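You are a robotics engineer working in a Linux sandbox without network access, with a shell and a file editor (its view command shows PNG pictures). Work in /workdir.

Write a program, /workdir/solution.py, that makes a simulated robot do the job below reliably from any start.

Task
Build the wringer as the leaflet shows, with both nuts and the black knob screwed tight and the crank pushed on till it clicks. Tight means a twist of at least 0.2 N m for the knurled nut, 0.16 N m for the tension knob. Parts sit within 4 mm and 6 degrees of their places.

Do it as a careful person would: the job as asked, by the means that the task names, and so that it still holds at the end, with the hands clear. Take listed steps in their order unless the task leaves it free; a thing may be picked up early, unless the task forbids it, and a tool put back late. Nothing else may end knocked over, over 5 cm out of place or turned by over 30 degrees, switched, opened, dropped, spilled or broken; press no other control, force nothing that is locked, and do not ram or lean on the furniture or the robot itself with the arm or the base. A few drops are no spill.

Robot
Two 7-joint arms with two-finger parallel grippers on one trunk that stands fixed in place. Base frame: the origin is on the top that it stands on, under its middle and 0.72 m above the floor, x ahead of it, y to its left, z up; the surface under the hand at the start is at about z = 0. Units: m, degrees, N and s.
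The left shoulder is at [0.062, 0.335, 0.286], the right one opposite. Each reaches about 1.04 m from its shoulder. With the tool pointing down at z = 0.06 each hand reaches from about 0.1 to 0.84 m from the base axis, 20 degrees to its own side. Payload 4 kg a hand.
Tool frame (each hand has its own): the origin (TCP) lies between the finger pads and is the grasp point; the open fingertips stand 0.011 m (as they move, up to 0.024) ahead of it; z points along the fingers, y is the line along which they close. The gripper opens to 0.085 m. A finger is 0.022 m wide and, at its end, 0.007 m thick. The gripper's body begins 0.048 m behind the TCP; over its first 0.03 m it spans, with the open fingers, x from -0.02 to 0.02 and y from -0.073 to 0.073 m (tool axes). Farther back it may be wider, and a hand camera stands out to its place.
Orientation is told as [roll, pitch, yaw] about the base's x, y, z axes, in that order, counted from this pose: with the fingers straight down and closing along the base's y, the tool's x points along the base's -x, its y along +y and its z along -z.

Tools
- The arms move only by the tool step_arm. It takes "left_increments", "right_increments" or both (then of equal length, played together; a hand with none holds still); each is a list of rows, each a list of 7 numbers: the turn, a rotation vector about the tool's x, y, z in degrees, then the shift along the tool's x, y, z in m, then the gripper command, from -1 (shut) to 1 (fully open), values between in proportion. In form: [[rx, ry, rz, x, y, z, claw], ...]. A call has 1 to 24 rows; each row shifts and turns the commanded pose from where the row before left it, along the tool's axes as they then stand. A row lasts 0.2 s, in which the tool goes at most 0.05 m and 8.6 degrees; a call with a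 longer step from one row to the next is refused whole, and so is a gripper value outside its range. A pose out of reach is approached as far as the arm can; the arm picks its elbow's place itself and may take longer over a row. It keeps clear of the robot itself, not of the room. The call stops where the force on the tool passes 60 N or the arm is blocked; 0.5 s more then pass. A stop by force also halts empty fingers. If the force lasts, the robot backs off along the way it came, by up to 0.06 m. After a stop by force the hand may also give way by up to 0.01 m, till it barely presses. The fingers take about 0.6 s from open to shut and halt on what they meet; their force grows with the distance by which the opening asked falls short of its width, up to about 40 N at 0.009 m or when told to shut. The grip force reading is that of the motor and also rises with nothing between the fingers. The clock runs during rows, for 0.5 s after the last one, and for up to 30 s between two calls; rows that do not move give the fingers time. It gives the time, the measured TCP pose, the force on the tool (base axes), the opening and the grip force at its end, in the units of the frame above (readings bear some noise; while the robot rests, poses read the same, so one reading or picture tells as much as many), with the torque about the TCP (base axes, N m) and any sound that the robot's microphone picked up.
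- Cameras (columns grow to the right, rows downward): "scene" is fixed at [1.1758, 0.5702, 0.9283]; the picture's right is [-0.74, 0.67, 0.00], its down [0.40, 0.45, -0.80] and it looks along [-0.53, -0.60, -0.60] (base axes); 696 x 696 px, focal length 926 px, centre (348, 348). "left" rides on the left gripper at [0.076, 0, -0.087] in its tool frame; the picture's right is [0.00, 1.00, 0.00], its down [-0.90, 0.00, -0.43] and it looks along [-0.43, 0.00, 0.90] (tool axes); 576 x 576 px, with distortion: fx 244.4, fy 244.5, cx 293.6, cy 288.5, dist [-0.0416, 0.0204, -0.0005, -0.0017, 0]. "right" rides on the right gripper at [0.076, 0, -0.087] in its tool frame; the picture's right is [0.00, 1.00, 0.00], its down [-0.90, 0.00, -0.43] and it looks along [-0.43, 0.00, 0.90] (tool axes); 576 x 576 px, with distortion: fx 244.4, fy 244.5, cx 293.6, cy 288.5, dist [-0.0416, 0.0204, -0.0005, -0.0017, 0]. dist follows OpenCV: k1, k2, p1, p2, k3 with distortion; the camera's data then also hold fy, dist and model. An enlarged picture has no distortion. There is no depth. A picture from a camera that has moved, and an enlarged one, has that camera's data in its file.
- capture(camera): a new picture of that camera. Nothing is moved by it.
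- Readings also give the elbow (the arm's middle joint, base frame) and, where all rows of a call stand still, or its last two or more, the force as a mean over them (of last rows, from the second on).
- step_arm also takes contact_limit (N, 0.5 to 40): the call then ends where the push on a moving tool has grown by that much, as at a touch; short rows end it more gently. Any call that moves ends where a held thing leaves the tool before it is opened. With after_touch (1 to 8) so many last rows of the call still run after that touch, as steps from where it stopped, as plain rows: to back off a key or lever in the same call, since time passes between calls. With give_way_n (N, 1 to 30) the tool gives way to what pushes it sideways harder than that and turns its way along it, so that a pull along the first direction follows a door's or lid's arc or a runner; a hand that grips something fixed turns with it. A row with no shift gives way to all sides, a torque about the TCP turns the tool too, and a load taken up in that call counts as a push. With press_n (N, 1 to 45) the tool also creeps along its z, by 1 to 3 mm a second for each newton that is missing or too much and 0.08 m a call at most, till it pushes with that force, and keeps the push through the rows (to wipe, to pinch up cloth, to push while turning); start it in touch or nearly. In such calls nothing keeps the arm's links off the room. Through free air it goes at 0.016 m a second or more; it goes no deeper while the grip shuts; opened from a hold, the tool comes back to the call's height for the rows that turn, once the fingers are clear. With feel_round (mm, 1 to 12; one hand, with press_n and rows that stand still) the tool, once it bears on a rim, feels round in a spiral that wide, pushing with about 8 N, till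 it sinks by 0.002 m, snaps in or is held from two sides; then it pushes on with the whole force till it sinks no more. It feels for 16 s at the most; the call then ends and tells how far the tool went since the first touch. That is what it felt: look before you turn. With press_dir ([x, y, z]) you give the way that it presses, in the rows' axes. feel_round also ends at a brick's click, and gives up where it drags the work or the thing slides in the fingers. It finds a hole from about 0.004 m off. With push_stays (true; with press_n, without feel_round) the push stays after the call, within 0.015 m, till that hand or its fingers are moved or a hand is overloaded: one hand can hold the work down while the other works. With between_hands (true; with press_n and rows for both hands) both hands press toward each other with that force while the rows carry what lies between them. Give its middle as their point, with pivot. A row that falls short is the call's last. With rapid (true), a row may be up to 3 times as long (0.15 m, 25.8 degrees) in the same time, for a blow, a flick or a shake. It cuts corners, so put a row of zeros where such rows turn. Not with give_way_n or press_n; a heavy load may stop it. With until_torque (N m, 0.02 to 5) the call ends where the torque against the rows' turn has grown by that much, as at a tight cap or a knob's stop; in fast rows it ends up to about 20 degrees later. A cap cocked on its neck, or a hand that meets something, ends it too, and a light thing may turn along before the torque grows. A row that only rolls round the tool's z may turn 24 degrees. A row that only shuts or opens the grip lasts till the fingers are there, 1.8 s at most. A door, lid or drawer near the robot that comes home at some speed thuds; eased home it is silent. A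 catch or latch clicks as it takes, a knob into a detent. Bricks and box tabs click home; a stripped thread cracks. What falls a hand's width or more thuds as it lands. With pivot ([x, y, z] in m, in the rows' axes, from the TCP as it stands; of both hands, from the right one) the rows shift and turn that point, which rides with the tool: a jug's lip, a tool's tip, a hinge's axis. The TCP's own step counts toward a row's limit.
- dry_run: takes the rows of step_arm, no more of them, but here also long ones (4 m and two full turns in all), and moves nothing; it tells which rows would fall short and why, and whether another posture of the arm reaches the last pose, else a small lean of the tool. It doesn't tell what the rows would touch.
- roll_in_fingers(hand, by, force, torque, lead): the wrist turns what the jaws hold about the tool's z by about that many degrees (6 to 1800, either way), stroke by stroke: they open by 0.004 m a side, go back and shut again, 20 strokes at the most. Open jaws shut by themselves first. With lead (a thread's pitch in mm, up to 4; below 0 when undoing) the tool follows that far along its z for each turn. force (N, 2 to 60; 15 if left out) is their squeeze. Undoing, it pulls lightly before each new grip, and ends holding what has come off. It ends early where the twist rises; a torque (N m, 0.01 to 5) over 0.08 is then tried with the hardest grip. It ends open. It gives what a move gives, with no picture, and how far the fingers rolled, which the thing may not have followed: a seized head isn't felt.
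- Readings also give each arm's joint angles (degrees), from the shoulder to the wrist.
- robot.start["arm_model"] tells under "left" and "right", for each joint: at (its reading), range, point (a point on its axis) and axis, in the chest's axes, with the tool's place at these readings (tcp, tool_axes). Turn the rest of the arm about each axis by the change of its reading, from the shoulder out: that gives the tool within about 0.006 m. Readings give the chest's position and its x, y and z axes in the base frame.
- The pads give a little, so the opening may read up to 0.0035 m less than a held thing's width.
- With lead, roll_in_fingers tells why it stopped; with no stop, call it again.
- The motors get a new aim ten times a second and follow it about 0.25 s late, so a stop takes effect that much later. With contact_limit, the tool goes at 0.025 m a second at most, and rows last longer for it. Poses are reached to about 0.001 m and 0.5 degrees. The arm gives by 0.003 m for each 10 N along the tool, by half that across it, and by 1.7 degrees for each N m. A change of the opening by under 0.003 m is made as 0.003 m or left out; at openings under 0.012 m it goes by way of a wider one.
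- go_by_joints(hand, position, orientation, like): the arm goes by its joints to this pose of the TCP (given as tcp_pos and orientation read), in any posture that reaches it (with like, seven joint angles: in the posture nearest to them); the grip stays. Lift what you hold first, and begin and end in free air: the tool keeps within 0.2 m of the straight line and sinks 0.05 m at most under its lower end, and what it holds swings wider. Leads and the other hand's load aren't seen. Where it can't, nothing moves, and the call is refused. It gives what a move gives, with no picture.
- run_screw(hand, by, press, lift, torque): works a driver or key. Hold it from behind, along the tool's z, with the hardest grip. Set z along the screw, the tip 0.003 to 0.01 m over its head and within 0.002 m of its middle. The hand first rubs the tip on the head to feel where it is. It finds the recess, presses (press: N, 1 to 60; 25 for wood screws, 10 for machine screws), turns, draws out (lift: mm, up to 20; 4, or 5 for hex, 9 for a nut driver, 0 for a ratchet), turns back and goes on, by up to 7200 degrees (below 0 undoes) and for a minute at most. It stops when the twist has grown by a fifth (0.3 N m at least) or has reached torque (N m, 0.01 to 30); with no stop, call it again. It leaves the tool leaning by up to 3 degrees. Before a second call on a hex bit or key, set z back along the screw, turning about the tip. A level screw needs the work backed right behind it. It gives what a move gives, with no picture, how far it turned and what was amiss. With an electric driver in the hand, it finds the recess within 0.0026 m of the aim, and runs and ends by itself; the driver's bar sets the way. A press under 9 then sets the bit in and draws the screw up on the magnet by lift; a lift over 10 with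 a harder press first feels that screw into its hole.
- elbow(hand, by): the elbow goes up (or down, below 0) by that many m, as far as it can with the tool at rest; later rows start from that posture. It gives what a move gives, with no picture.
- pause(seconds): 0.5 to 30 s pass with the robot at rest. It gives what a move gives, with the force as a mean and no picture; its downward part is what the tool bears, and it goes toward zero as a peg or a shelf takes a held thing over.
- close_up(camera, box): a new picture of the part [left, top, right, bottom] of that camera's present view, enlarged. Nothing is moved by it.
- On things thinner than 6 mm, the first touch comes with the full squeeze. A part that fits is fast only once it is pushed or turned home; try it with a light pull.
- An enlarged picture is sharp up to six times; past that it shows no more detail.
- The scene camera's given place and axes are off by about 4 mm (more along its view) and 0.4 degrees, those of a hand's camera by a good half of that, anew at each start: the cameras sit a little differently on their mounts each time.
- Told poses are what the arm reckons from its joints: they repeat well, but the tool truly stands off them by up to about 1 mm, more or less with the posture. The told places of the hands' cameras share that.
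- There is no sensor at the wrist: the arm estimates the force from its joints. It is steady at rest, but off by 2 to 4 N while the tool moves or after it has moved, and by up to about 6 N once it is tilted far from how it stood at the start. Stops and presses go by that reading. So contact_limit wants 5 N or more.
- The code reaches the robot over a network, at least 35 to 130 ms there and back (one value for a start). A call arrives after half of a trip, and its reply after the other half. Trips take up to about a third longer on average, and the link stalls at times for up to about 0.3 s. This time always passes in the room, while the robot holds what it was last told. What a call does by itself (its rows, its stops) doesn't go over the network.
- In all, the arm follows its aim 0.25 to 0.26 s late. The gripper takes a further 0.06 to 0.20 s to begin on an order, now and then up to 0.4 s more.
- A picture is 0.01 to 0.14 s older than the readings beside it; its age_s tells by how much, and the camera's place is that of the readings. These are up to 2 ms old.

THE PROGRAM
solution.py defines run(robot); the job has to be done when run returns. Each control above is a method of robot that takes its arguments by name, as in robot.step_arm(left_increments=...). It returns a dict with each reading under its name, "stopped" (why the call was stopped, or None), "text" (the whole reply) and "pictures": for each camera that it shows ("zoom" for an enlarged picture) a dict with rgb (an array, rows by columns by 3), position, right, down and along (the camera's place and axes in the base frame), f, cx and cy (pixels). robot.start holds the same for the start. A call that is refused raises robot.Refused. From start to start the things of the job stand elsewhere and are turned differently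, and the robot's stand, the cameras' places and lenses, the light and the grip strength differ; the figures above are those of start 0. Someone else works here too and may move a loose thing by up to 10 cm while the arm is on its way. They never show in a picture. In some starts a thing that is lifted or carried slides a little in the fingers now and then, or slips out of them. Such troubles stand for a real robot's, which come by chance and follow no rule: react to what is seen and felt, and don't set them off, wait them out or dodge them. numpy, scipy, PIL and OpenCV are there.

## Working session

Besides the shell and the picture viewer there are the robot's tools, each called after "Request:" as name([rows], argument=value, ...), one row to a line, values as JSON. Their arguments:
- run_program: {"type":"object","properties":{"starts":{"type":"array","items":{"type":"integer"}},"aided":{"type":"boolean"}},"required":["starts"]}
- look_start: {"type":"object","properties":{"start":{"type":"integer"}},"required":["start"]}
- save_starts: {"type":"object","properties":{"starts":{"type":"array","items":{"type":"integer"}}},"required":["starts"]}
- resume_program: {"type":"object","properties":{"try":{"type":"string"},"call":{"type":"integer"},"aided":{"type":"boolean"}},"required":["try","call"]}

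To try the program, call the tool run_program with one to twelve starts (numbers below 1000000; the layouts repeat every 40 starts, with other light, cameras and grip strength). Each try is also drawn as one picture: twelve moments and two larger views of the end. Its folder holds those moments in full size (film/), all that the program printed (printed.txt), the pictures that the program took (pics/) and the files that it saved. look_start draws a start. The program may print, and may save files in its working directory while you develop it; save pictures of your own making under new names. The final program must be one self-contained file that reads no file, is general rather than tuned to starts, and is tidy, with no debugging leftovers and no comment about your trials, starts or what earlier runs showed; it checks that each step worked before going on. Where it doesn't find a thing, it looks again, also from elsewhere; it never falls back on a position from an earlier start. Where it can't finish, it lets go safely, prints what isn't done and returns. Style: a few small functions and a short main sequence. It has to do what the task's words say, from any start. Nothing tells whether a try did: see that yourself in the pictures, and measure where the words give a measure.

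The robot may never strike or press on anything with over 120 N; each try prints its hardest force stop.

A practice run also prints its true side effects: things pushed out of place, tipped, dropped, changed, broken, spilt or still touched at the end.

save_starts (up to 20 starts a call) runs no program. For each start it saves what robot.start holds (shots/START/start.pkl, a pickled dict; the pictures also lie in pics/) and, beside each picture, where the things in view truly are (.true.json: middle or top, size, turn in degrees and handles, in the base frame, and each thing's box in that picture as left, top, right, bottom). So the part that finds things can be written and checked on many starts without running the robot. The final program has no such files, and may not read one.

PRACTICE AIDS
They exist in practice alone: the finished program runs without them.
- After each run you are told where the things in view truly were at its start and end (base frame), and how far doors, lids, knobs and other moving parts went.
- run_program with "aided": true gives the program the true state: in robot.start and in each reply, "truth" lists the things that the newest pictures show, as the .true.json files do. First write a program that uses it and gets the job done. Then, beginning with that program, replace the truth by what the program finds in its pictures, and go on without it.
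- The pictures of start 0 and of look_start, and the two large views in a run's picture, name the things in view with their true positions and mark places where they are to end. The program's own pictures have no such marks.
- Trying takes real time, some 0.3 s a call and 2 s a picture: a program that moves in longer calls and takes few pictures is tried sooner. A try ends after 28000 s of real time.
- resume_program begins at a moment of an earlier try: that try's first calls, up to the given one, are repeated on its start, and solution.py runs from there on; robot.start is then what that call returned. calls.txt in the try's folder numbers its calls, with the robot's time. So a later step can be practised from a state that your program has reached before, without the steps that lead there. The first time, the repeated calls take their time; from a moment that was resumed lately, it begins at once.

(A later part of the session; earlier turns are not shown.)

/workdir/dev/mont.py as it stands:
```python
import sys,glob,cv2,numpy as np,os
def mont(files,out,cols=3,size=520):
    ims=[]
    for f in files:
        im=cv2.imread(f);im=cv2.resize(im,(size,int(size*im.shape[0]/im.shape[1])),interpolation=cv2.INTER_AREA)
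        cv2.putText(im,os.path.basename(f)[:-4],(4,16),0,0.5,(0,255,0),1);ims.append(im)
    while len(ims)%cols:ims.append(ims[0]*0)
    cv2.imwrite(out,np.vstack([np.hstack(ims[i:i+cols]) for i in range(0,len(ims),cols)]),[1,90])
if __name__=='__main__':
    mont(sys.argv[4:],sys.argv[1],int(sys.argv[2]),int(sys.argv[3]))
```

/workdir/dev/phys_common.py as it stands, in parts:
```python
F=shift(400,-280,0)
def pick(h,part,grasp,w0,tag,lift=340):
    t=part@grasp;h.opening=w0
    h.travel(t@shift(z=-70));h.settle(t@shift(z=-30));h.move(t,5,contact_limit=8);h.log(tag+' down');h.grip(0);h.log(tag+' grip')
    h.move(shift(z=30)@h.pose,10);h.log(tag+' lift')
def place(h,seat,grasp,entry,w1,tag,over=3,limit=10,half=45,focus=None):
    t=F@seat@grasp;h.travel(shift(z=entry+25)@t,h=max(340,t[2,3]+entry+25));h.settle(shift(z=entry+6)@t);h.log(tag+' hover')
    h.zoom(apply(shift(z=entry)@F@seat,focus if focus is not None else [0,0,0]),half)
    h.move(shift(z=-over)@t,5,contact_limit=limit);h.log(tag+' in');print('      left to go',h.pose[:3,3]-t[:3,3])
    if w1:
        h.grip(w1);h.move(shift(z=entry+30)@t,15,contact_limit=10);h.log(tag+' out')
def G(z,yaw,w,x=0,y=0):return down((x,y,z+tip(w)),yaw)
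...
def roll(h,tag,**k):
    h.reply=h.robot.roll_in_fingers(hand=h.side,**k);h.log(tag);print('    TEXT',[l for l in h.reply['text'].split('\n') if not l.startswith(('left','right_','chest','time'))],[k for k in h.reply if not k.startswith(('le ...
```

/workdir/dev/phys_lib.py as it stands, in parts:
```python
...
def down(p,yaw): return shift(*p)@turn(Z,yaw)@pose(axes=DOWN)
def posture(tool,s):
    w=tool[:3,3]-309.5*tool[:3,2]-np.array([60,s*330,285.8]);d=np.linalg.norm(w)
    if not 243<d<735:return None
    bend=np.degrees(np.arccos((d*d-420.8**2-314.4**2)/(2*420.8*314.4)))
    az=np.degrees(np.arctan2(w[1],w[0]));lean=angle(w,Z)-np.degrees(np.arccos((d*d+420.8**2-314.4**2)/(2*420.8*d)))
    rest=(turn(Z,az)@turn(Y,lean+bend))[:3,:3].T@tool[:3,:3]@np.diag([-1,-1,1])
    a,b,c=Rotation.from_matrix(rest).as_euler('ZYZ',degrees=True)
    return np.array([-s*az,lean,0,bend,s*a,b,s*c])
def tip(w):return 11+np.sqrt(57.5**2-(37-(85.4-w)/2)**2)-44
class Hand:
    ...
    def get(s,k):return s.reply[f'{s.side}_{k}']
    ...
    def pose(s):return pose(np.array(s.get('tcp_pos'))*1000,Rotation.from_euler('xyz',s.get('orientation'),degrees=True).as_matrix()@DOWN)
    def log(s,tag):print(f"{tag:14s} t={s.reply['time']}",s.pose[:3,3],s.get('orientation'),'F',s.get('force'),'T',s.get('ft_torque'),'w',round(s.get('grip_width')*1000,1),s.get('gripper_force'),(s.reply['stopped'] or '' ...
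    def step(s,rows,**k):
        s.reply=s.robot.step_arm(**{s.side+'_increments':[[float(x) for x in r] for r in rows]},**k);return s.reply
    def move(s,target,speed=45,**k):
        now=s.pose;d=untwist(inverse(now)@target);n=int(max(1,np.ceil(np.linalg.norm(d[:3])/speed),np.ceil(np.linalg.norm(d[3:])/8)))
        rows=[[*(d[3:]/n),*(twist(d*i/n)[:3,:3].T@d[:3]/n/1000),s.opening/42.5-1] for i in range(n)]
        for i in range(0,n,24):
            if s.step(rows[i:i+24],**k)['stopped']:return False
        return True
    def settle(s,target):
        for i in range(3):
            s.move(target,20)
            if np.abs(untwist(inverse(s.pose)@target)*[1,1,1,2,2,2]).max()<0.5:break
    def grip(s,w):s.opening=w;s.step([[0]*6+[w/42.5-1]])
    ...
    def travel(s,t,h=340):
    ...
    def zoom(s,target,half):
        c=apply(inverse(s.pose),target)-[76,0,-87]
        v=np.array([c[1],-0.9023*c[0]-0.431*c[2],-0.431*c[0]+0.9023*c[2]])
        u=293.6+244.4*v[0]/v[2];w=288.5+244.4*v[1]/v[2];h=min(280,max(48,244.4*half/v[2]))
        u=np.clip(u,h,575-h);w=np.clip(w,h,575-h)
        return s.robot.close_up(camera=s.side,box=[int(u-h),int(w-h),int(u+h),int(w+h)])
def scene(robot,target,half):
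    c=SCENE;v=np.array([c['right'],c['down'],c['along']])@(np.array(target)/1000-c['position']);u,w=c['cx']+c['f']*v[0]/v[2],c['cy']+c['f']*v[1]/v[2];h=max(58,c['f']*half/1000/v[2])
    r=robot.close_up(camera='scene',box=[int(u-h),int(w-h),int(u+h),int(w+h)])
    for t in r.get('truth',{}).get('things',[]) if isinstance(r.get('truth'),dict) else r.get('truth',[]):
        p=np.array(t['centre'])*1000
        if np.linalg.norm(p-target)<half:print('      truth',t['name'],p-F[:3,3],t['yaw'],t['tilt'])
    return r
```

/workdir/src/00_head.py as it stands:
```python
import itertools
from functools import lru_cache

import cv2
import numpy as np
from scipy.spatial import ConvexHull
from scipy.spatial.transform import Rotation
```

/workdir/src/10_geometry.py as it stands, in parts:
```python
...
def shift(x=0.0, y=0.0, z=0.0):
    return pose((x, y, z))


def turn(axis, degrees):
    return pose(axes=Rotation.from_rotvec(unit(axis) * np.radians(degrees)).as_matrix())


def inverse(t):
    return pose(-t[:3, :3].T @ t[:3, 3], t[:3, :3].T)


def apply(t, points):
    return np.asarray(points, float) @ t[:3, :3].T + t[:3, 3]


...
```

```bash
cd /workdir; cut -c1-220 runs/010_start23/printed.txt | grep -v "truth pressure\|truth bridge\|truth rubber" | head -70;  P=runs/010_start23/pics; python3 dev/mont.py pics/m1.jpg 4 480 $P/*_zoom.png; tail -3 runs/010_start23/calls.txt
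```

```text
nut down       t=360.0 [624.7  41.9  38.3] [-0.2, 0.0, -180.0] F [-0.9, 0.5, 1.7] T [-0.1, -0.08, -0.01] w 44.4 0.1  []
nut grip       t=361.5 [624.8  41.9  38.7] [-0.2, 0.1, -180.0] F [-1.2, 0.1, 2.0] T [-0.1, -0.09, 0.0] w 26.4 39.0  []
nut lift       t=362.6 [625.1  42.5  69.7] [-0.2, 0.1, -180.0] F [0.8, -0.6, -1.2] T [0.04, 0.1, -0.04] w 26.4 38.3  []
nut hover      t=369.4 [ 423.  -405.5  260.7] [0.1, 0.0, -179.9] F [0.8, -0.9, 1.2] T [0.1, 0.26, 0.07] w 26.4 38.7  []
nut in         t=371.1 [ 423.  -404.8  248.6] [0.1, 0.0, -179.9] F [0.3, -0.6, 1.0] T [0.05, -0.04, 0.11] w 26.0 38.9 stopped in row 5 (right hand): the force on the tool changed by as muc []
      left to go [0.  0.2 5.6]
      truth knurled nut [  23. -125.  226.] 79.0 0
roll           t=437.9 [ 422.8 -405.2  246.1] [0.9, 0.2, -60.4] F [-0.4, -1.5, 0.0] T [0.21, 0.01, 0.0] w 39.1 0.0  []
    TEXT ['fingers rolled: 960.0', 'strokes: 6'] ['stopped', 'text', 'fingers rolled', 'strokes', 'truth', 'pictures']
      truth knurled nut [  23. -125.  224.] -165.0 0
roll           t=497.8 [ 422.8 -404.9  245. ] [0.7, -0.2, -60.3] F [0.0, 0.7, 0.1] T [-0.16, 0.11, 0.09] w 39.1 0.1  []
    TEXT ['fingers rolled: 720.0', 'strokes: 5'] ['stopped', 'text', 'fingers rolled', 'strokes', 'truth', 'pictures']
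      truth knurled nut [  23. -125.  222.] -165.0 0
roll           t=550.5 [ 422.6 -405.1  244.2] [-0.7, -0.6, 46.5] F [-1.0, 0.0, -0.2] T [-0.07, 0.0, -0.07] w 39.1 0.0 the twist at the wrist rose to the torque asked for []
    TEXT ['fingers rolled: 476.0', 'strokes: 5', 'stopped: the twist at the wrist rose to the torque asked for'] ['stopped', 'text', 'fingers rolled', 'strokes', 'truth', 'pictures']
      truth knurled nut [  23. -125.  220.] 62.0 0
nut down       t=563.5 [580.8 146.7  38.8] [0.0, -0.1, 179.8] F [0.2, 0.5, 1.7] T [-0.12, 0.15, 0.13] w 45.1 0.0  []
nut grip       t=564.6 [581.  146.9  39.3] [0.0, 0.0, 179.8] F [0.4, 0.8, 1.5] T [-0.15, 0.21, 0.1] w 26.8 39.1  []
nut lift       t=566.0 [581.3 147.3  69.6] [0.0, 0.0, 179.8] F [-1.0, -0.1, -2.1] T [-0.17, -0.11, -0.17] w 26.8 38.6  []
nut hover      t=573.7 [ 376.6 -154.1  261.2] [-0.1, 0.0, 179.8] F [1.2, -0.6, 0.9] T [0.03, 0.17, -0.03] w 26.8 39.0  []
nut in         t=575.4 [ 377.  -154.7  249.2] [0.2, 0.2, 179.8] F [-0.1, -0.4, 1.7] T [0.0, 0.03, 0.13] w 26.8 39.1 stopped in row 5 (right hand): the force on the tool changed by as muc []
      left to go [0.  0.3 6.2]
      truth knurled nut [-23. 125. 226.] 152.0 0
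roll           t=642.6 [ 377.3 -155.   247.1] [0.4, -0.2, -19.9] F [0.2, -0.8, 0.0] T [0.08, 0.05, 0.01] w 40.4 0.1  []
    TEXT ['fingers rolled: 920.0', 'strokes: 6'] ['stopped', 'text', 'fingers rolled', 'strokes', 'truth', 'pictures']
      truth knurled nut [-23. 125. 224.] -46.0 0
roll           t=704.0 [ 376.5 -154.9  245.7] [0.5, -0.3, -19.9] F [0.3, -0.2, 0.7] T [-0.08, 0.1, -0.03] w 40.4 0.0  []
    TEXT ['fingers rolled: 720.0', 'strokes: 5'] ['stopped', 'text', 'fingers rolled', 'strokes', 'truth', 'pictures']
      truth knurled nut [-23. 125. 222.] -42.0 0
roll           t=768.1 [ 376.6 -154.8  244.4] [-0.2, -0.2, 149.5] F [-0.8, 0.2, -0.3] T [-0.16, 0.04, 0.0] w 40.0 0.1 the twist at the wrist rose to the torque asked for []
    TEXT ['fingers rolled: 541.0', 'strokes: 6', 'stopped: the twist at the wrist rose to the torque asked for'] ['stopped', 'text', 'fingers rolled', 'strokes', 'truth', 'pictures']
      truth knurled nut [-23. 125. 220.] 135.0 0
knob down      t=778.8 [552.   45.4  69.1] [0.0, -0.1, 179.9] F [-0.2, -0.1, 2.3] T [-0.14, 0.04, 0.21] w 54.0 0.0  []
knob grip      t=780.5 [552.2  45.3  69.2] [0.0, -0.1, 179.8] F [0.0, 0.0, 2.7] T [-0.17, 0.09, 0.2] w 34.8 38.4  []
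knob lift      t=781.6 [552.2  44.5  99.3] [0.0, -0.1, 179.9] F [-0.1, 0.8, -2.3] T [-0.26, 0.02, -0.1] w 34.8 38.5  []
knob hover     t=788.2 [ 399.9 -279.6  274.8] [0.2, 0.1, 179.8] F [0.3, -0.4, 0.9] T [-0.07, 0.04, 0.06] w 34.8 38.9  []
knob in        t=790.2 [ 400.  -279.4  252.6] [-0.1, -0.2, -179.7] F [-1.2, 1.6, 2.3] T [-0.39, -0.06, 0.04] w 34.8 38.9 stopped in row 6 (right hand): the force on the tool changed by as muc []
      left to go [0.  0.6 9.4]
      truth tension knob [  1.   0. 219.] 90.0 0
roll           t=859.5 [ 400.7 -279.5  249.6] [-0.2, -0.2, -39.6] F [-0.1, 0.2, 0.4] T [-0.16, 0.02, 0.09] w 51.6 0.0  []
    TEXT ['fingers rolled: 940.0', 'strokes: 6'] ['stopped', 'text', 'fingers rolled', 'strokes', 'truth', 'pictures']
      truth tension knob [  1.   0. 216.] -128.0 0
roll           t=922.0 [ 400.4 -279.5  247.4] [0.6, 0.0, -39.0] F [-0.2, -0.4, 0.1] T [-0.1, 0.04, 0.01] w 51.6 0.1  []
    TEXT ['fingers rolled: 720.0', 'strokes: 5'] ['stopped', 'text', 'fingers rolled', 'strokes', 'truth', 'pictures']
      truth tension knob [  0.   0. 214.] -127.0 0
roll           t=976.8 [ 400.2 -279.5  246.1] [-0.5, -0.7, 66.7] F [0.9, 0.8, 0.2] T [-0.15, 0.2, 0.11] w 51.6 0.1 the twist at the wrist rose to the torque asked for []
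    TEXT ['fingers rolled: 476.0', 'strokes: 5', 'stopped: the twist at the wrist rose to the torque asked for'] ['stopped', 'text', 'fingers rolled', 'strokes', 'truth', 'pictures']
      truth tension knob [  1.   0. 212.] 98.0 0
roll           t=988.6 [ 400.2 -279.5  246.2] [-0.5, -0.7, 64.3] F [1.0, 0.0, -0.2] T [-0.23, 0.05, 0.03] w 51.6 0.0 the twist at the wrist rose to the torque asked for []
    TEXT ['fingers rolled: 1.0', 'strokes: 2', 'stopped: the twist at the wrist rose to the torque asked for'] ['stopped', 'text', 'fingers rolled', 'strokes', 'truth', 'pictures']
      truth tension knob [  1.   0. 212.] 94.0 0
      truth drip pan [ 1.  0. 37.] -90.0 0
      truth drive roller [-1.  8. 94.] 180.0 90
      truth bearing fork [   0. -125.  109.] 90.0 0
      truth bearing fork [  0. 125. 109.] 90.0 0
      truth knurled nut [  23. -125.  220.] 62.0 0
      truth knurled nut [-23. 125. 220.] 135.0 0
      truth tension knob [  1.   0. 212.] 94.0 0
283 990.0 s step_arm
284 991.0 s step_arm
285 991.1 s close_up
```

View /workdir/pics/m1.jpg

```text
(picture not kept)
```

```bash
cd /workdir
cat > dev/phys3.py <<'EOF'
def strokes(h,n,width,pitch):
    def spin(deg,w,**k):
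        m=int(np.ceil(abs(deg)/24));return h.step([[0,0,deg/m,0,0,0,w/42.5-1]]*m,**k)
    for i in range(n):
        h.grip(width+8)
        j=h.get('joint angles')[6]*h.s
        if i:h.step([[0,0,0,0,0,pitch*330/360/1000,(width+8)/42.5-1]])
        spin(-165-j,width+8);h.log('back');print(h.get('joint angles'));h.grip(width-1.5)
        spin(330,width-1.5,**({'until_torque':0.3} if i%2 else {}));h.log('fwd');print(h.get('joint angles'))
def tight(h,at,torques):
    scene(h.robot,at,25)
    for t in torques:
        roll(h,f'roll{t}',by=720,lead=1,torque=t);scene(h.robot,at,25)
def run(robot):
    R,L=Hand(robot,'right'),Hand(robot,'left')
    g=G(6,180,27);s=-1
    pick(R,shift(625,42,9),g,44,'nut');place(R,shift(-s*23,s*125,219),g,6,0,'nut',limit=6)
    strokes(R,6,27,1);tight(R,apply(F,[-s*23,s*125,220]),(0.15,0.3,0.45,0.7,1.2));R.grip(45)
    g=G(33,180,36)
    pick(R,shift(553,45,13),g,54,'knob');place(R,shift(z=196.5),g,17,0,'knob',limit=6)
    strokes(R,6,35,1.25);tight(R,apply(F,[0,0,212]),(0.12,0.22,0.35,0.55,1.0));R.grip(55)
    # feed board
    g=G(-3,-90,46);pick(R,shift(485,-573,17)@turn(Z,-90),g,62,'feed')
    stage=shift(66,318,38)@turn(Y,1.8)@turn(Z,-90)
    place(R,stage,g,20,62,'stage',limit=7);scene(robot,apply(F,[66,318,40]),150)
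    stage=shift(66,318,38)@turn(Y,1.8)@turn(Z,90)
    best=shift(-23,0,8)@turn(Y,27)@down((22.3,0,tip(44.6)-5),90)
    pick(R,F@stage,best,56,'feed2');scene(robot,apply(F,[66,318,70]),100)
    place(R,shift(62,0,100.5),best,15,0,'feed',limit=10,focus=[0,-125,0]);scene(robot,apply(F,[62,0,140]),130)
    R.grip(52);R.move(R.pose@shift(z=-70),10,contact_limit=10);R.log('out');scene(robot,apply(F,[62,0,110]),150)
    R.move(shift(z=150)@R.pose);R.travel(down((330,-560,340),180))
    # crank
    g=shift(0,13,0)@turn(X,-55)@down((0,0,tip(21)-12),90)
    pick(L,shift(361,-35,77.4),g,40,'crank');L.move(shift(z=30)@L.pose,10)
    t=F@shift(0,141,94)@g
    L.move(shift(0,50,30)@t);L.settle(shift(y=24)@t);L.log('crank hover');L.zoom(apply(F,[0,160,94]),35);scene(robot,apply(F,[0,160,100]),70)
    L.move(shift(y=-5)@t,3,contact_limit=12);L.log('crank in');print(L.pose[:3,3]-t[:3,3],L.reply['text'][-300:]);scene(robot,apply(F,[0,160,100]),70)
    for n in(20,30,45):
        L.step([[0]*6+[-1]]*8,press_n=n,press_dir=[float(x) for x in L.pose[:3,:3].T@-Y]);L.log(f'press{n}');print(L.pose[:3,3]-t[:3,3],[(k,L.reply[k]) for k in L.reply if not k.startswith(('left','right_','chest','time','text','truth'))]);scene(robot,apply(F,[0,160,100]),70)
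        if 'click' in L.reply['text']:break
    L.grip(40);L.move(L.pose@shift(z=-80),15);scene(robot,apply(F,[0,0,120]),200)
EOF
cat src/00_head.py src/10_geometry.py src/20_parts.py dev/phys_lib.py dev/phys_common.py dev/phys3.py > solution.py; python3 -c "
exec(open('solution.py').read())
best=shift(-23,0,8)@turn(Y,27)@down((22.3,0,tip(44.6)-5),90)
print(best);print(apply(inverse(best),[(-23,0,8),(23,0,0)]),tip(44.6))
stage=shift(66,318,38)@turn(Y,1.8)@turn(Z,90)
for t in (F@stage@best,F@stage@best@shift(z=-70),F@shift(62,0,100.5)@best,F@shift(62,0,300)@best):print(t[:3,3],posture(t,-1))
stage=shift(66,318,38)@turn(Y,1.8)@turn(Z,-90)
best=shift(-23,0,8)@turn(Y,27)@down((22.3,0,tip(44.6)-5),-90)
for t in (F@stage@best,F@stage@best@shift(z=-70),F@shift(62,0,100.5)@best,F@shift(62,0,300)@best):print(t[:3,3],posture(t,-1))
g=shift(0,13,0)@turn(X,-55)@down((0,0,tip(21)-12),90)
print(g)
for t in (shift(361,-35,77.4)@g,shift(361,-35,300)@g,F@shift(0,141,94)@g):print(posture(t,1),posture(t,-1))
"
```

```text
[[-0.  -0.9 -0.5  4.6]
 [-1.   0.   0.   0. ]
 [ 0.   0.5 -0.9 13.1]
 [ 0.   0.   0.   1. ]]
[[  0.   22.3  17.1]
 [ -0.  -22.3   3.3]] 22.051702970934514
[466.4  42.6  51.1] [ 51.   64.3   0.   52.4  15.3  86.  -54.8]
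[468.4  74.4 113.4] [ 52.6  64.9   0.   39.   14.9  98.8 -52.8]
[ 466.6 -280.   113.6] [  5.2  45.5   0.   82.   -2.4  79.4 -94.2]
[ 466.6 -280.   313.1] [  5.2  34.5   0.   63.6  -2.5 108.9 -95.5]
[466.4  33.4  51.1] [ 28.2  44.4   0.  101.4 -50.2  32.5  14.1]
[468.4   1.6 113.4] [ 24.6  36.5   0.  102.  -42.2  39.2   7.7]
[ 466.6 -280.   113.6] [ 5.2 45.5  0.  82.  -2.4 79.4 85.8]
[ 466.6 -280.   313.1] [  5.2  34.5   0.   63.6  -2.5 108.9  84.5]
[[-0.  -1.   0.   0. ]
 [-0.6  0.  -0.8 23.1]
 [ 0.8 -0.  -0.6  7.1]
 [ 0.   0.   0.   1. ]]
[  16.4   46.4    0.   132.  -105.2   54.5  178. ] [  62.2   67.9    0.    57.5   23.3  105.  -156.9]
[ 16.4  11.4   0.  121.4 -71.4  56.  121.9] [  62.2   53.1    0.    46.9   29.   128.  -144.4]
[  29.5   45.7    0.   117.8 -107.4   48.3  160.6] [  54.    58.7    0.    77.3   28.8   92.8 -155.8]
```

```bash
cd /workdir && python3 - <<'EOF'
s=open('dev/phys3.py').read()
s=s.replace("""    R.move(shift(z=150)@R.pose);R.travel(down((330,-560,340),180))
""","""    R.move(shift(z=130)@R.pose);R.move(down((470,-200,350),90));R.move(down((380,20,300),90));L=R
""")
s=s.replace("""pick(L,shift(361,-35,77.4),g,40,'crank');L.move(shift(z=30)@L.pose,10)
""","""t=shift(361,-35,77.4)@g;L.opening=40;L.move(t@shift(z=-70));L.settle(t@shift(z=-30));L.move(t,5,contact_limit=8);L.log('crank down');L.grip(0);L.log('grip');L.move(shift(z=45)@L.pose,10);L.log('lift')
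""")
open('dev/phys3.py','w').write(s)
EOF
cat src/00_head.py src/10_geometry.py src/20_parts.py dev/phys_lib.py dev/phys_common.py dev/phys3.py > solution.py; python3 -m py_compile solution.py && tail -14 solution.py
```

```text
    pick(R,F@stage,best,56,'feed2');scene(robot,apply(F,[66,318,70]),100)
    place(R,shift(62,0,100.5),best,15,0,'feed',limit=10,focus=[0,-125,0]);scene(robot,apply(F,[62,0,140]),130)
    R.grip(52);R.move(R.pose@shift(z=-70),10,contact_limit=10);R.log('out');scene(robot,apply(F,[62,0,110]),150)
    R.move(shift(z=130)@R.pose);R.move(down((470,-200,350),90));R.move(down((380,20,300),90));L=R
    # crank
    g=shift(0,13,0)@turn(X,-55)@down((0,0,tip(21)-12),90)
    t=shift(361,-35,77.4)@g;L.opening=40;L.move(t@shift(z=-70));L.settle(t@shift(z=-30));L.move(t,5,contact_limit=8);L.log('crank down');L.grip(0);L.log('grip');L.move(shift(z=45)@L.pose,10);L.log('lift')
    t=F@shift(0,141,94)@g
    L.move(shift(0,50,30)@t);L.settle(shift(y=24)@t);L.log('crank hover');L.zoom(apply(F,[0,160,94]),35);scene(robot,apply(F,[0,160,100]),70)
    L.move(shift(y=-5)@t,3,contact_limit=12);L.log('crank in');print(L.pose[:3,3]-t[:3,3],L.reply['text'][-300:]);scene(robot,apply(F,[0,160,100]),70)
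    for n in(20,30,45):
        L.step([[0]*6+[-1]]*8,press_n=n,press_dir=[float(x) for x in L.pose[:3,:3].T@-Y]);L.log(f'press{n}');print(L.pose[:3,3]-t[:3,3],[(k,L.reply[k]) for k in L.reply if not k.startswith(('left','right_','chest','time','text','truth'))]);scene(robot,apply(F,[0,160,100]),70)
        if 'click' in L.reply['text']:break
    L.grip(40);L.move(L.pose@shift(z=-80),15);scene(robot,apply(F,[0,0,120]),200)
```

Request:
resume_program(try="008_start23", call=210, aided=true)

```text
start 23: the program ran to its end; ended at 1016 s after 180 calls; force stops 0; side effects: none; picture: runs/011_start23/film.png
truly, at the start (base frame, m): drip pan middle [0.398, 0.121, 0.021], turned 163.0 degrees; drive roller middle [0.541, -0.271, 0.03], turned 180.0 degrees; pressure roller middle [0.614, -0.28, 0.03], turned 180.0 degrees; bearing fork middle [0.45, -0.065, 0.039], turned 90.0 degrees; pressure block middle [0.538, -0.039, 0.032], turned 180.0 degrees; rubber buffer middle [0.632, -0.096, 0.017], turned 42.0 degrees; bearing fork middle [0.42, 0.004, 0.039], turned 82.0 degrees; pressure block middle [0.494, -0.019, 0.032], turned -7.0 degrees; rubber buffer middle [0.592, -0.045, 0.017], turned -45.0 degrees; pressure bar middle [0.485, -0.495, 0.021], turned 180.0 degrees; bridge plate middle [0.485, -0.665, 0.024], turned -180.0 degrees; feed board middle [0.485, -0.573, 0.021], turned 180.0 degrees; knurled nut middle [0.625, 0.042, 0.017], turned 81.0 degrees; knurled nut middle [0.581, 0.147, 0.017], turned 152.0 degrees; tension knob middle [0.553, 0.045, 0.036], turned 90.0 degrees; crank middle [0.361, 0.006, 0.049], turned -180.0 degrees
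truly, at the end (base frame, m): drip pan middle [0.402, -0.308, 0.037], turned -90.0 degrees; drive roller middle [0.401, -0.3, 0.094], turned -179.0 degrees; pressure roller middle [0.401, -0.308, 0.136], turned -179.0 degrees; bearing fork middle [0.403, -0.433, 0.109], turned 91.0 degrees; pressure block middle [0.403, -0.433, 0.164], turned 91.0 degrees; rubber buffer middle [0.403, -0.433, 0.171], turned 34.0 degrees; bearing fork middle [0.4, -0.183, 0.109], turned 91.0 degrees; pressure block middle [0.401, -0.183, 0.164], turned -89.0 degrees; rubber buffer middle [0.401, -0.183, 0.171], turned -39.0 degrees; pressure bar middle [0.403, -0.307, 0.183], turned -89.0 degrees; bridge plate middle [0.402, -0.307, 0.206], turned -90.0 degrees; feed board middle [0.521, -0.305, 0.02], turned 92.0 degrees; knurled nut middle [0.426, -0.432, 0.22], turned 55.0 degrees; knurled nut middle [0.581, 0.146, 0.017], turned 152.0 degrees; tension knob middle [0.402, -0.307, 0.212], turned 74.0 degrees; crank middle [0.4, -0.127, 0.065], turned -178.0 degrees
7, -0.2, -0.2] T [-0.36, 0.11, -0.1] w 20.8 38.2  []
      truth bearing fork [  0. 125. 109.] 90.0 0
      truth crank [  0. 206.  65.] 178.0 90
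crank in       t=1005.8 [ 399.9 -116.6  101.1] [0.3, 55.0, 90.2] F [-2.1, 7.8, -0.8] T [-0.55, 0.22, -0.26] w 20.8 38.7  []
[-0.1 -0.7  0. ]  0.0208
right_gripper_force: 38.7
right_joint angles: [72.6, 63.0, 36.7, 78.2, 5.8, 86.0, -133.7]
right_elbow: [0.1789, 0.0268, 0.473]
right joints allow a turn about the tool's z of: [100.0, -350.0]
chest position: [0.0001, 0.0, 0.286]
chest axes: [[1.0, 0.0, 0.0], [0.0, 1.0, 0.0], [0.0, 0.0, 1.0]]
      truth bearing fork [  0. 125. 109.] 90.0 0
      truth crank [  0. 182.  65.] 180.0 90
press20        t=1008.1 [ 400.  -117.6  101.4] [0.3, 54.3, 90.7] F [-2.3, 19.4, -1.5] T [-0.47, 0.15, -0.2] w 20.8 38.9  []
[ 0.  -1.7  0.3] [('stopped', None), ("right joints allow a turn about the tool's z of", [100.0, -350.0]), ('pictures', {})]
      truth bearing fork [  0. 124. 109.] 90.0 0
      truth crank [  0. 181.  65.] 153.0 90
press30        t=1010.6 [ 399.7 -119.   101.4] [0.2, 53.6, 90.7] F [-2.5, 29.7, -1.9] T [-0.41, 0.15, -0.44] w 20.8 38.7  ['heard: snap']
[-0.3 -3.1  0.3] [('stopped', None), ("right joints allow a turn about the tool's z of", [100.0, -360.0]), ('heard', 'snap'), ('pictures', {})]
      truth bearing fork [  0. 124. 109.] 90.0 0
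      truth crank [  0. 180.  65.] 164.0 90
press45        t=1012.9 [ 399.9 -146.5  101.5] [0.0, 53.4, 90.8] F [-2.4, 26.2, -2.4] T [0.0, 0.04, -0.2] w 20.8 39.1  []
[ -0.1 -30.6   0.4] [('stopped', None), ("right joints allow a turn about the tool's z of", [110.0, -360.0]), ('pictures', {})]
      truth bearing fork [  1.  97. 109.] 91.0 0
      truth crank [  0. 153.  65.] -176.0 90
      truth drip pan [  2. -28.  37.] -90.0 0
      truth drive roller [  1. -20.  94.] -179.0 90
      truth pressure roller [  1. -28. 136.] -179.0 90
      truth bearing fork [   3. -153.  109.] 91.0 0
      truth pressure block [   3. -153.  164.] 91.0 2
      truth rubber buffer [   3. -153.  171.] 34.0 2
      truth bearing fork [  0.  97. 109.] 91.0 0
      truth pressure block [  1.  97. 164.] -89.0 2
      truth rubber buffer [  1.  97. 171.] -39.0 2
      truth pressure bar [  3. -27. 183.] -89.0 2
      truth bridge plate [  2. -27. 206.] -90.0 0
      truth feed board [121. -25.  20.] 92.0 180
      truth knurled nut [  26. -152.  220.] 55.0 0
      truth tension knob [  2. -27. 212.] 74.0 0
      truth crank [  0. 153.  65.] -178.0 90
```

```bash
cd /workdir; cut -c1-230 runs/011_start23/printed.txt | grep -v "truth pressure\|truth bridge\|truth rubber\|truth bearing\|truth drip\|truth drive" | head -130;  P=runs/011_start23/pics; ls $P/*_zoom.png | wc -l; python3 dev/mont.py pics/m1.jpg 4 480 $(ls $P/*_zoom.png | tail -16 | head -12)
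```

```text
nut down       t=360.0 [624.7  41.9  38.3] [-0.2, 0.0, -180.0] F [-0.9, 0.5, 1.7] T [-0.1, -0.08, -0.01] w 44.4 0.1  []
nut grip       t=361.5 [624.8  41.9  38.7] [-0.2, 0.1, -180.0] F [-1.2, 0.1, 2.0] T [-0.1, -0.09, 0.0] w 26.4 39.0  []
nut lift       t=362.6 [625.1  42.5  69.7] [-0.2, 0.1, -180.0] F [0.8, -0.6, -1.2] T [0.04, 0.1, -0.04] w 26.4 38.3  []
nut hover      t=369.4 [ 423.  -405.5  260.7] [0.1, 0.0, -179.9] F [0.8, -0.9, 1.2] T [0.1, 0.26, 0.07] w 26.4 38.7  []
nut in         t=370.7 [ 423.  -404.8  248.8] [0.1, 0.0, -179.9] F [-0.8, 0.3, 5.8] T [-0.08, 0.1, 0.14] w 26.4 38.9  []
      left to go [ 0.   0.2 -0.2]
back           t=374.6 [ 423.6 -405.9  247. ] [0.5, 0.1, -30.8] F [-1.1, -0.3, 0.9] T [-0.04, -0.16, 0.02] w 35.2 0.0  []
[-63.7, 49.5, -98.1, 102.7, 48.7, 87.3, 108.0]
fwd            t=380.7 [ 422.7 -404.7  246.8] [0.1, 0.1, -1.2] F [-3.0, -1.4, 0.1] T [0.23, 0.0, 0.06] w 26.8 37.3  []
[45.7, 42.0, 98.6, 105.9, -41.7, 83.9, -119.9]
back           t=387.4 [ 422.8 -404.2  245.7] [-0.1, 0.2, -76.1] F [0.6, -0.8, 0.9] T [0.05, 0.16, 0.13] w 35.5 0.1  []
[-62.2, 52.8, -101.1, 102.8, 51.2, 90.9, 59.2]
fwd            t=393.3 [ 423.2 -405.2  245.8] [0.2, -0.4, -46.4] F [0.3, -6.7, 1.0] T [-0.09, 0.02, -0.03] w 26.8 37.4  []
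[41.7, 56.3, 112.2, 106.3, -51.5, 98.1, -152.1]
back           t=401.3 [ 423.  -404.7  244.9] [0.0, 0.3, -88.9] F [-0.4, 0.1, -0.3] T [-0.06, -0.08, 0.05] w 35.5 0.2  []
[-63.3, 49.6, -97.8, 102.9, 48.8, 87.3, 49.6]
fwd            t=407.2 [ 423.3 -405.   243.8] [0.2, 0.0, -59.5] F [-2.9, -1.9, -0.8] T [0.1, -0.03, 0.04] w 26.8 37.3  []
[39.8, 60.0, 115.2, 106.3, -53.5, 102.5, -162.1]
back           t=414.1 [ 423.4 -404.9  243.7] [-0.1, 0.4, -92.1] F [-0.1, -0.4, -0.1] T [0.04, 0.01, 0.04] w 35.5 0.0  []
[-63.6, 48.0, -95.8, 102.9, 47.4, 85.5, 48.1]
fwd            t=419.9 [ 422.6 -403.7  241.5] [0.1, 0.2, -62.2] F [-5.6, -2.9, -7.4] T [0.23, -0.06, -0.08] w 26.0 14.7  []
[40.3, 59.3, 114.2, 106.6, -53.1, 101.3, -165.5]
back           t=427.3 [ 423.7 -405.   242.5] [0.2, 0.4, -91.2] F [-0.4, 0.2, 0.6] T [0.01, -0.09, 0.0] w 35.2 0.3  []
[-63.1, 51.0, -99.0, 103.3, 50.0, 88.1, 46.0]
fwd            t=433.4 [ 422.9 -404.9  242.8] [0.2, 0.1, -61.4] F [-2.5, -1.8, -0.1] T [-0.03, 0.05, -0.01] w 26.8 37.3  []
[40.7, 58.2, 113.3, 106.4, -52.5, 100.1, -165.5]
back           t=440.2 [ 423.4 -405.4  242. ] [0.0, 0.2, -90.6] F [-1.4, -0.6, 0.3] T [-0.03, -0.08, 0.11] w 35.5 0.0  []
[-64.0, 45.3, -92.9, 103.2, 45.5, 82.7, 52.0]
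fwd            t=446.0 [ 423.  -404.8  239.9] [0.1, 0.0, -60.9] F [-3.7, -3.0, -7.7] T [0.09, -0.12, 0.18] w 26.0 13.2  []
[40.0, 60.1, 114.7, 106.8, -53.6, 101.8, -163.5]
      truth knurled nut [  23. -125.  222.] 135.0 0
roll0.15       t=496.2 [ 422.9 -404.7  238.9] [0.2, -0.6, 115.6] F [0.2, -0.7, -0.2] T [0.0, 0.15, 0.04] w 38.9 0.0 the twist at the wrist rose to the torque asked for []
    TEXT ['fingers rolled: 399.0', 'strokes: 5', 'stopped: the twist at the wrist rose to the torque asked for'] ['stopped', 'text', 'fingers rolled', 'strokes', 'truth', 'pictures']
      truth knurled nut [  23. -125.  220.] 70.0 0
roll0.3        t=508.0 [ 423. -405.  238.] [0.1, -0.5, 108.2] F [-0.3, 0.0, 0.2] T [-0.03, 0.03, 0.04] w 38.9 0.0 the twist at the wrist rose to the torque asked for []
    TEXT ['fingers rolled: 1.0', 'strokes: 2', 'stopped: the twist at the wrist rose to the torque asked for'] ['stopped', 'text', 'fingers rolled', 'strokes', 'truth', 'pictures']
      truth knurled nut [  23. -125.  220.] 63.0 0
roll0.45       t=564.1 [ 423.1 -404.6  237. ] [0.0, -0.8, 104.4] F [0.3, 0.6, -0.1] T [-0.07, 0.12, 0.03] w 38.9 0.1 the twist at the wrist rose to the torque asked for []
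    TEXT ['fingers rolled: 364.0', 'strokes: 6', 'stopped: the twist at the wrist rose to the torque asked for'] ['stopped', 'text', 'fingers rolled', 'strokes', 'truth', 'pictures']
      truth knurled nut [  23. -125.  220.] 61.0 0
roll0.7        t=621.7 [ 423.2 -404.8  237.2] [0.3, 0.3, -32.0] F [0.0, -0.2, -0.3] T [-0.03, 0.1, -0.01] w 39.1 0.0 it turns too hard, or the strokes slip, at about 0.67 N m []
    TEXT ['fingers rolled: 479.0', 'strokes: 6', 'stopped: it turns too hard, or the strokes slip, at about 0.67 N m'] ['stopped', 'text', 'fingers rolled', 'strokes', 'truth', 'pictures']
      truth knurled nut [  23. -125.  220.] 57.0 0
roll1.2        t=680.7 [ 423.8 -405.2  238. ] [0.5, 0.3, -31.0] F [-0.5, -0.8, -0.4] T [-0.02, 0.04, -0.01] w 40.4 0.1  []
    TEXT ['fingers rolled: 720.0', 'strokes: 5'] ['stopped', 'text', 'fingers rolled', 'strokes', 'truth', 'pictures']
      truth knurled nut [  23. -125.  220.] 54.0 0
knob down      t=696.2 [553.2  44.3  69.3] [-0.1, -0.1, 179.9] F [0.7, 0.5, 2.0] T [-0.3, 0.16, 0.05] w 54.4 0.1  []
knob grip      t=698.1 [552.9  43.9  69.9] [-0.1, -0.1, 179.9] F [-0.1, 0.7, 1.3] T [-0.28, 0.01, -0.01] w 34.8 38.7  []
knob lift      t=699.3 [553.1  44.1  99.6] [-0.1, -0.2, 179.9] F [-0.6, -0.4, -1.6] T [-0.03, 0.05, -0.07] w 34.8 38.3  []
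knob hover     t=708.2 [ 400.5 -279.8  275.3] [0.1, -0.5, 180.0] F [-0.7, -0.1, -0.5] T [-0.14, -0.13, 0.02] w 34.8 38.2  []
knob in        t=710.2 [ 400.5 -279.4  253.9] [-0.3, -0.1, 180.0] F [-0.6, 0.1, -0.6] T [-0.03, -0.23, 0.06] w 34.8 38.5 stopped in row 6 (right hand): the force on the tool changed by as muc []
      left to go [0.5 0.6 1.2]
back           t=714.1 [ 400.3 -280.1  255.3] [0.5, -0.1, -8.0] F [0.4, -0.6, 0.3] T [-0.12, 0.06, 0.04] w 43.7 0.1  []
[-47.0, 47.9, -102.0, 106.2, 46.5, 87.3, 109.1]
fwd            t=720.1 [ 399.6 -279.8  256.1] [0.0, -0.4, 21.7] F [-1.2, 0.2, 1.8] T [-0.19, -0.01, 0.06] w 34.3 2.3  []
[68.5, 46.3, 109.2, 109.6, -43.5, 89.5, -109.6]
back           t=726.2 [ 400.1 -280.2  254.3] [0.3, 0.2, -63.7] F [1.0, -0.8, -0.1] T [0.05, 0.19, 0.05] w 43.2 0.1  []
[-49.4, 29.1, -82.7, 106.3, 30.3, 71.9, 73.9]
fwd            t=732.4 [ 399.7 -278.9  254.7] [0.0, 0.1, -33.7] F [-1.1, 0.5, 2.3] T [0.13, 0.27, 0.02] w 34.3 3.3  []
[64.4, 54.9, 115.8, 109.2, -48.2, 98.5, -157.4]
back           t=739.1 [ 400.3 -280.2  253.9] [0.4, 0.4, -71.5] F [0.3, 0.5, 0.3] T [-0.13, 0.07, 0.02] w 43.2 0.1  []
[-49.5, 38.8, -93.2, 106.4, 39.4, 78.8, 55.2]
fwd            t=745.6 [ 400.4 -279.2  253.3] [0.3, 0.2, -41.7] F [0.4, 2.4, 0.3] T [0.14, 0.13, 0.0] w 34.8 2.3  []
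[62.5, 58.2, 118.4, 109.4, -50.0, 102.1, -162.1]
back           t=753.1 [ 400.  -279.5  252. ] [0.1, 0.3, -74.6] F [0.1, -0.5, 0.6] T [0.09, 0.01, -0.01] w 43.2 0.0  []
[-47.6, 45.4, -99.1, 106.5, 44.8, 84.4, 44.9]
fwd            t=760.2 [ 399.5 -278.5  251.9] [0.2, -0.2, -44.6] F [1.3, -0.2, 1.2] T [0.05, -0.04, -0.06] w 34.8 2.6  []
[62.7, 58.8, 118.9, 109.8, -50.3, 102.2, -164.8]
back           t=767.1 [ 399.7 -279.7  251.2] [0.3, 0.3, -74.8] F [-0.6, -1.6, -0.1] T [-0.05, -0.04, -0.08] w 43.2 0.0  []
[-47.5, 46.0, -99.7, 106.8, 45.3, 84.7, 44.0]
fwd            t=773.8 [ 399.7 -279.   250.4] [0.4, -0.2, -44.9] F [2.1, 1.1, -1.2] T [-0.22, 0.02, -0.1] w 34.8 3.1  []
[62.7, 58.8, 118.8, 110.1, -50.5, 101.9, -165.0]
back           t=780.5 [ 400.  -280.5  250.7] [0.2, 0.3, -74.8] F [-0.4, -1.0, -0.3] T [-0.01, -0.08, 0.1] w 43.7 0.0  []
[-47.4, 46.4, -99.8, 106.7, 45.6, 85.1, 43.8]
fwd            t=786.6 [ 400.  -279.2  250.2] [0.6, -0.3, -44.8] F [1.5, 0.6, 0.2] T [0.03, 0.0, 0.07] w 34.0 13.5  []
[62.7, 58.7, 118.8, 110.4, -50.6, 101.7, -164.8]
      truth tension knob [  0.   1. 213.] 149.0 0
roll0.12       t=838.1 [ 400.1 -279.1  248.3] [-0.1, 0.0, 135.7] F [-0.2, 0.7, 0.2] T [-0.18, -0.02, 0.08] w 50.8 0.1 the twist at the wrist rose to the torque asked for []
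    TEXT ['fingers rolled: 398.0', 'strokes: 5', 'stopped: the twist at the wrist rose to the torque asked for'] ['stopped', 'text', 'fingers rolled', 'strokes', 'truth', 'pictures']
      truth tension knob [  0.   1. 212.] 90.0 0
roll0.22       t=850.2 [ 400.2 -279.1  248.4] [-0.1, 0.0, 127.8] F [-0.1, 0.3, -0.2] T [-0.2, 0.12, 0.04] w 50.8 0.0 the twist at the wrist rose to the torque asked for []
    TEXT ['fingers rolled: 2.0', 'strokes: 2', 'stopped: the twist at the wrist rose to the torque asked for'] ['stopped', 'text', 'fingers rolled', 'strokes', 'truth', 'pictures']
      truth tension knob [  0.   1. 212.] 80.0 0
roll0.35       t=862.3 [ 400.3 -279.3  248.5] [0.0, 0.0, 118.2] F [0.1, 0.1, -0.4] T [-0.12, 0.03, 0.01] w 50.8 0.1 the twist at the wrist rose to the torque asked for []
    TEXT ['fingers rolled: 2.0', 'strokes: 2', 'stopped: the twist at the wrist rose to the torque asked for'] ['stopped', 'text', 'fingers rolled', 'strokes', 'truth', 'pictures']
      truth tension knob [  0.   1. 212.] 75.0 0
roll0.55       t=874.4 [ 400.4 -279.5  248.5] [0.0, 0.1, 110.7] F [-0.3, 0.3, -0.1] T [-0.17, 0.02, -0.05] w 50.4 0.0 the twist at the wrist rose to the torque asked for []
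    TEXT ['fingers rolled: 1.0', 'strokes: 2', 'stopped: the twist at the wrist rose to the torque asked for'] ['stopped', 'text', 'fingers rolled', 'strokes', 'truth', 'pictures']
      truth tension knob [  0.   1. 212.] 75.0 0
roll1.0        t=917.4 [ 400.7 -278.7  250.3] [-0.2, -0.4, 49.5] F [0.4, -0.3, 0.3] T [-0.06, 0.17, 0.09] w 51.2 0.0 the twist at the wrist rose to the torque asked for []
    TEXT ['fingers rolled: 225.0', 'strokes: 5', 'stopped: the twist at the wrist rose to the torque asked for'] ['stopped', 'text', 'fingers rolled', 'strokes', 'truth', 'pictures']
      truth tension knob [  0.   1. 212.] 74.0 0
feed down      t=933.7 [ 485.6 -572.5   35.9] [0.3, -0.2, 179.8] F [0.2, -0.2, 1.5] T [-0.17, 0.08, 0.05] w 61.9 0.1  []
feed grip      t=935.4 [ 485.6 -572.5   36. ] [0.3, -0.2, -179.9] F [0.0, -0.1, 1.4] T [-0.05, 0.0, 0.09] w 46.0 38.8  []
feed lift      t=936.5 [ 485.5 -573.1   66.2] [0.3, -0.2, -179.9] F [0.5, -0.3, -1.7] T [0.0, 0.03, -0.12] w 46.0 39.0  []
stage hover    t=948.3 [466.2  37.3  82.5] [0.0, -2.0, -180.0] F [-0.4, -0.4, -0.6] T [-0.01, -0.05, -0.01] w 46.0 38.3  []
stage in       t=950.5 [467.   37.8  58.1] [0.1, -1.7, 179.9] F [-1.1, 0.9, 0.7] T [-0.18, -0.08, 0.12] w 46.0 38.7 stopped in row 6 (right hand): the force on the tool changed by as muc []
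      left to go [ 0.4 -0.2  1.3]
stage out      t=954.0 [466.3  38.1 107.9] [0.1, -1.7, 179.9] F [-1.4, 0.0, -1.1] T [-0.09, -0.28, 0.1] w 61.9 0.2  []
      truth feed board [ 66. 318.  43.] 180.0 1
      truth crank [-39. 286.  49.] -180.0 90
feed2 down     t=965.9 [465.7  42.2  51. ] [27.1, -1.6, -180.0] F [-1.0, 0.6, 0.9] T [-0.3, -0.04, 0.15] w 55.9 0.1  []
feed2 grip     t=967.9 [466.5  38.6  51.8] [27.4, -1.4, 179.2] F [-1.0, -3.0, 1.6] T [-0.32, -0.19, -0.26] w 7.9 38.7 stopped in row 1 (right hand): the held thing left the tool; the comma []
feed2 lift     t=969.0 [466.3  40.2  81.5] [27.1, -1.8, 179.8] F [-0.4, 0.9, -2.6] T [-0.37, 0.11, -0.04] w 7.9 39.3  []
      truth feed board [ 69. 320.  81.] 176.0 63
feed hover     t=978.3 [ 465.7 -280.3  134.4] [27.1, 0.0, 90.0] F [-1.2, -0.5, 5.1] T [-0.72, 0.23, -0.18] w 8.4 38.8  []
feed in        t=979.7 [ 465.6 -280.1  130.7] [27.1, 0.1, 89.2] F [-1.4, -0.9, 4.3] T [-0.29, 0.24, -0.28] w 8.4 38.9 stopped in row 4 (right hand): the force on the tool changed by as muc []
      left to go [-1.  -0.1 17.1]
      truth feed board [ 65.  -2. 130.] 87.0 63
      truth tension knob [  0.   1. 212.] 74.0 0
out            t=984.8 [ 499.1 -280.1  192.1] [26.7, -1.1, 90.6] F [-0.7, -0.1, -1.3] T [0.08, 0.02, -0.04] w 52.4 0.0  []
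      truth feed board [121. -24.  20.] 92.0 180
      truth tension knob [  0.   1. 212.] 74.0 0
crank down     t=996.7 [361.3 -12.   84.9] [0.3, 54.9, 90.1] F [-1.9, 0.3, 0.1] T [-0.43, -0.05, 0.02] w 40.4 0.0  []
grip           t=997.9 [361.2 -12.   85. ] [0.3, 54.9, 90.2] F [-2.9, 0.7, 0.4] T [-0.44, -0.09, 0.19] w 20.8 38.7  []
lift           t=999.5 [360.8 -12.1 130.3] [0.2, 54.9, 90.1] F [-1.8, -0.5, -2.3] T [-0.6, -0.1, -0.06] w 20.8 39.0  []
crank hover    t=1003.0 [400.  -92.5 101.1] [0.2, 55.0, 90.1] F [-0.7, -0.2, -0.2] T [-0.36, 0.11, -0.1] w 20.8 38.2  []
      truth crank [  0. 206.  65.] 178.0 90
crank in       t=1005.8 [ 399.9 -116.6  101.1] [0.3, 55.0, 90.2] F [-2.1, 7.8, -0.8] T [-0.55, 0.22, -0.26] w 20.8 38.7  []
[-0.1 -0.7  0. ]  0.0208
right_gripper_force: 38.7
right_joint angles: [72.6, 63.0, 36.7, 78.2, 5.8, 86.0, -133.7]
right_elbow: [0.1789, 0.0268, 0.473]
right joints allow a turn about the tool's z of: [100.0, -350.0]
chest position: [0.0001, 0.0, 0.286]
chest axes: [[1.0, 0.0, 0.0], [0.0, 1.0, 0.0], [0.0, 0.0, 1.0]]
      truth crank [  0. 182.  65.] 180.0 90
press20        t=1008.1 [ 400.  -117.6  101.4] [0.3, 54.3, 90.7] F [-2.3, 19.4, -1.5] T [-0.47, 0.15, -0.2] w 20.8 38.9  []
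[ 0.  -1.7  0.3] [('stopped', None), ("right joints allow a turn about the tool's z of", [100.0, -350.0]), ('pictures', {})]
      truth crank [  0. 181.  65.] 153.0 90
27
```

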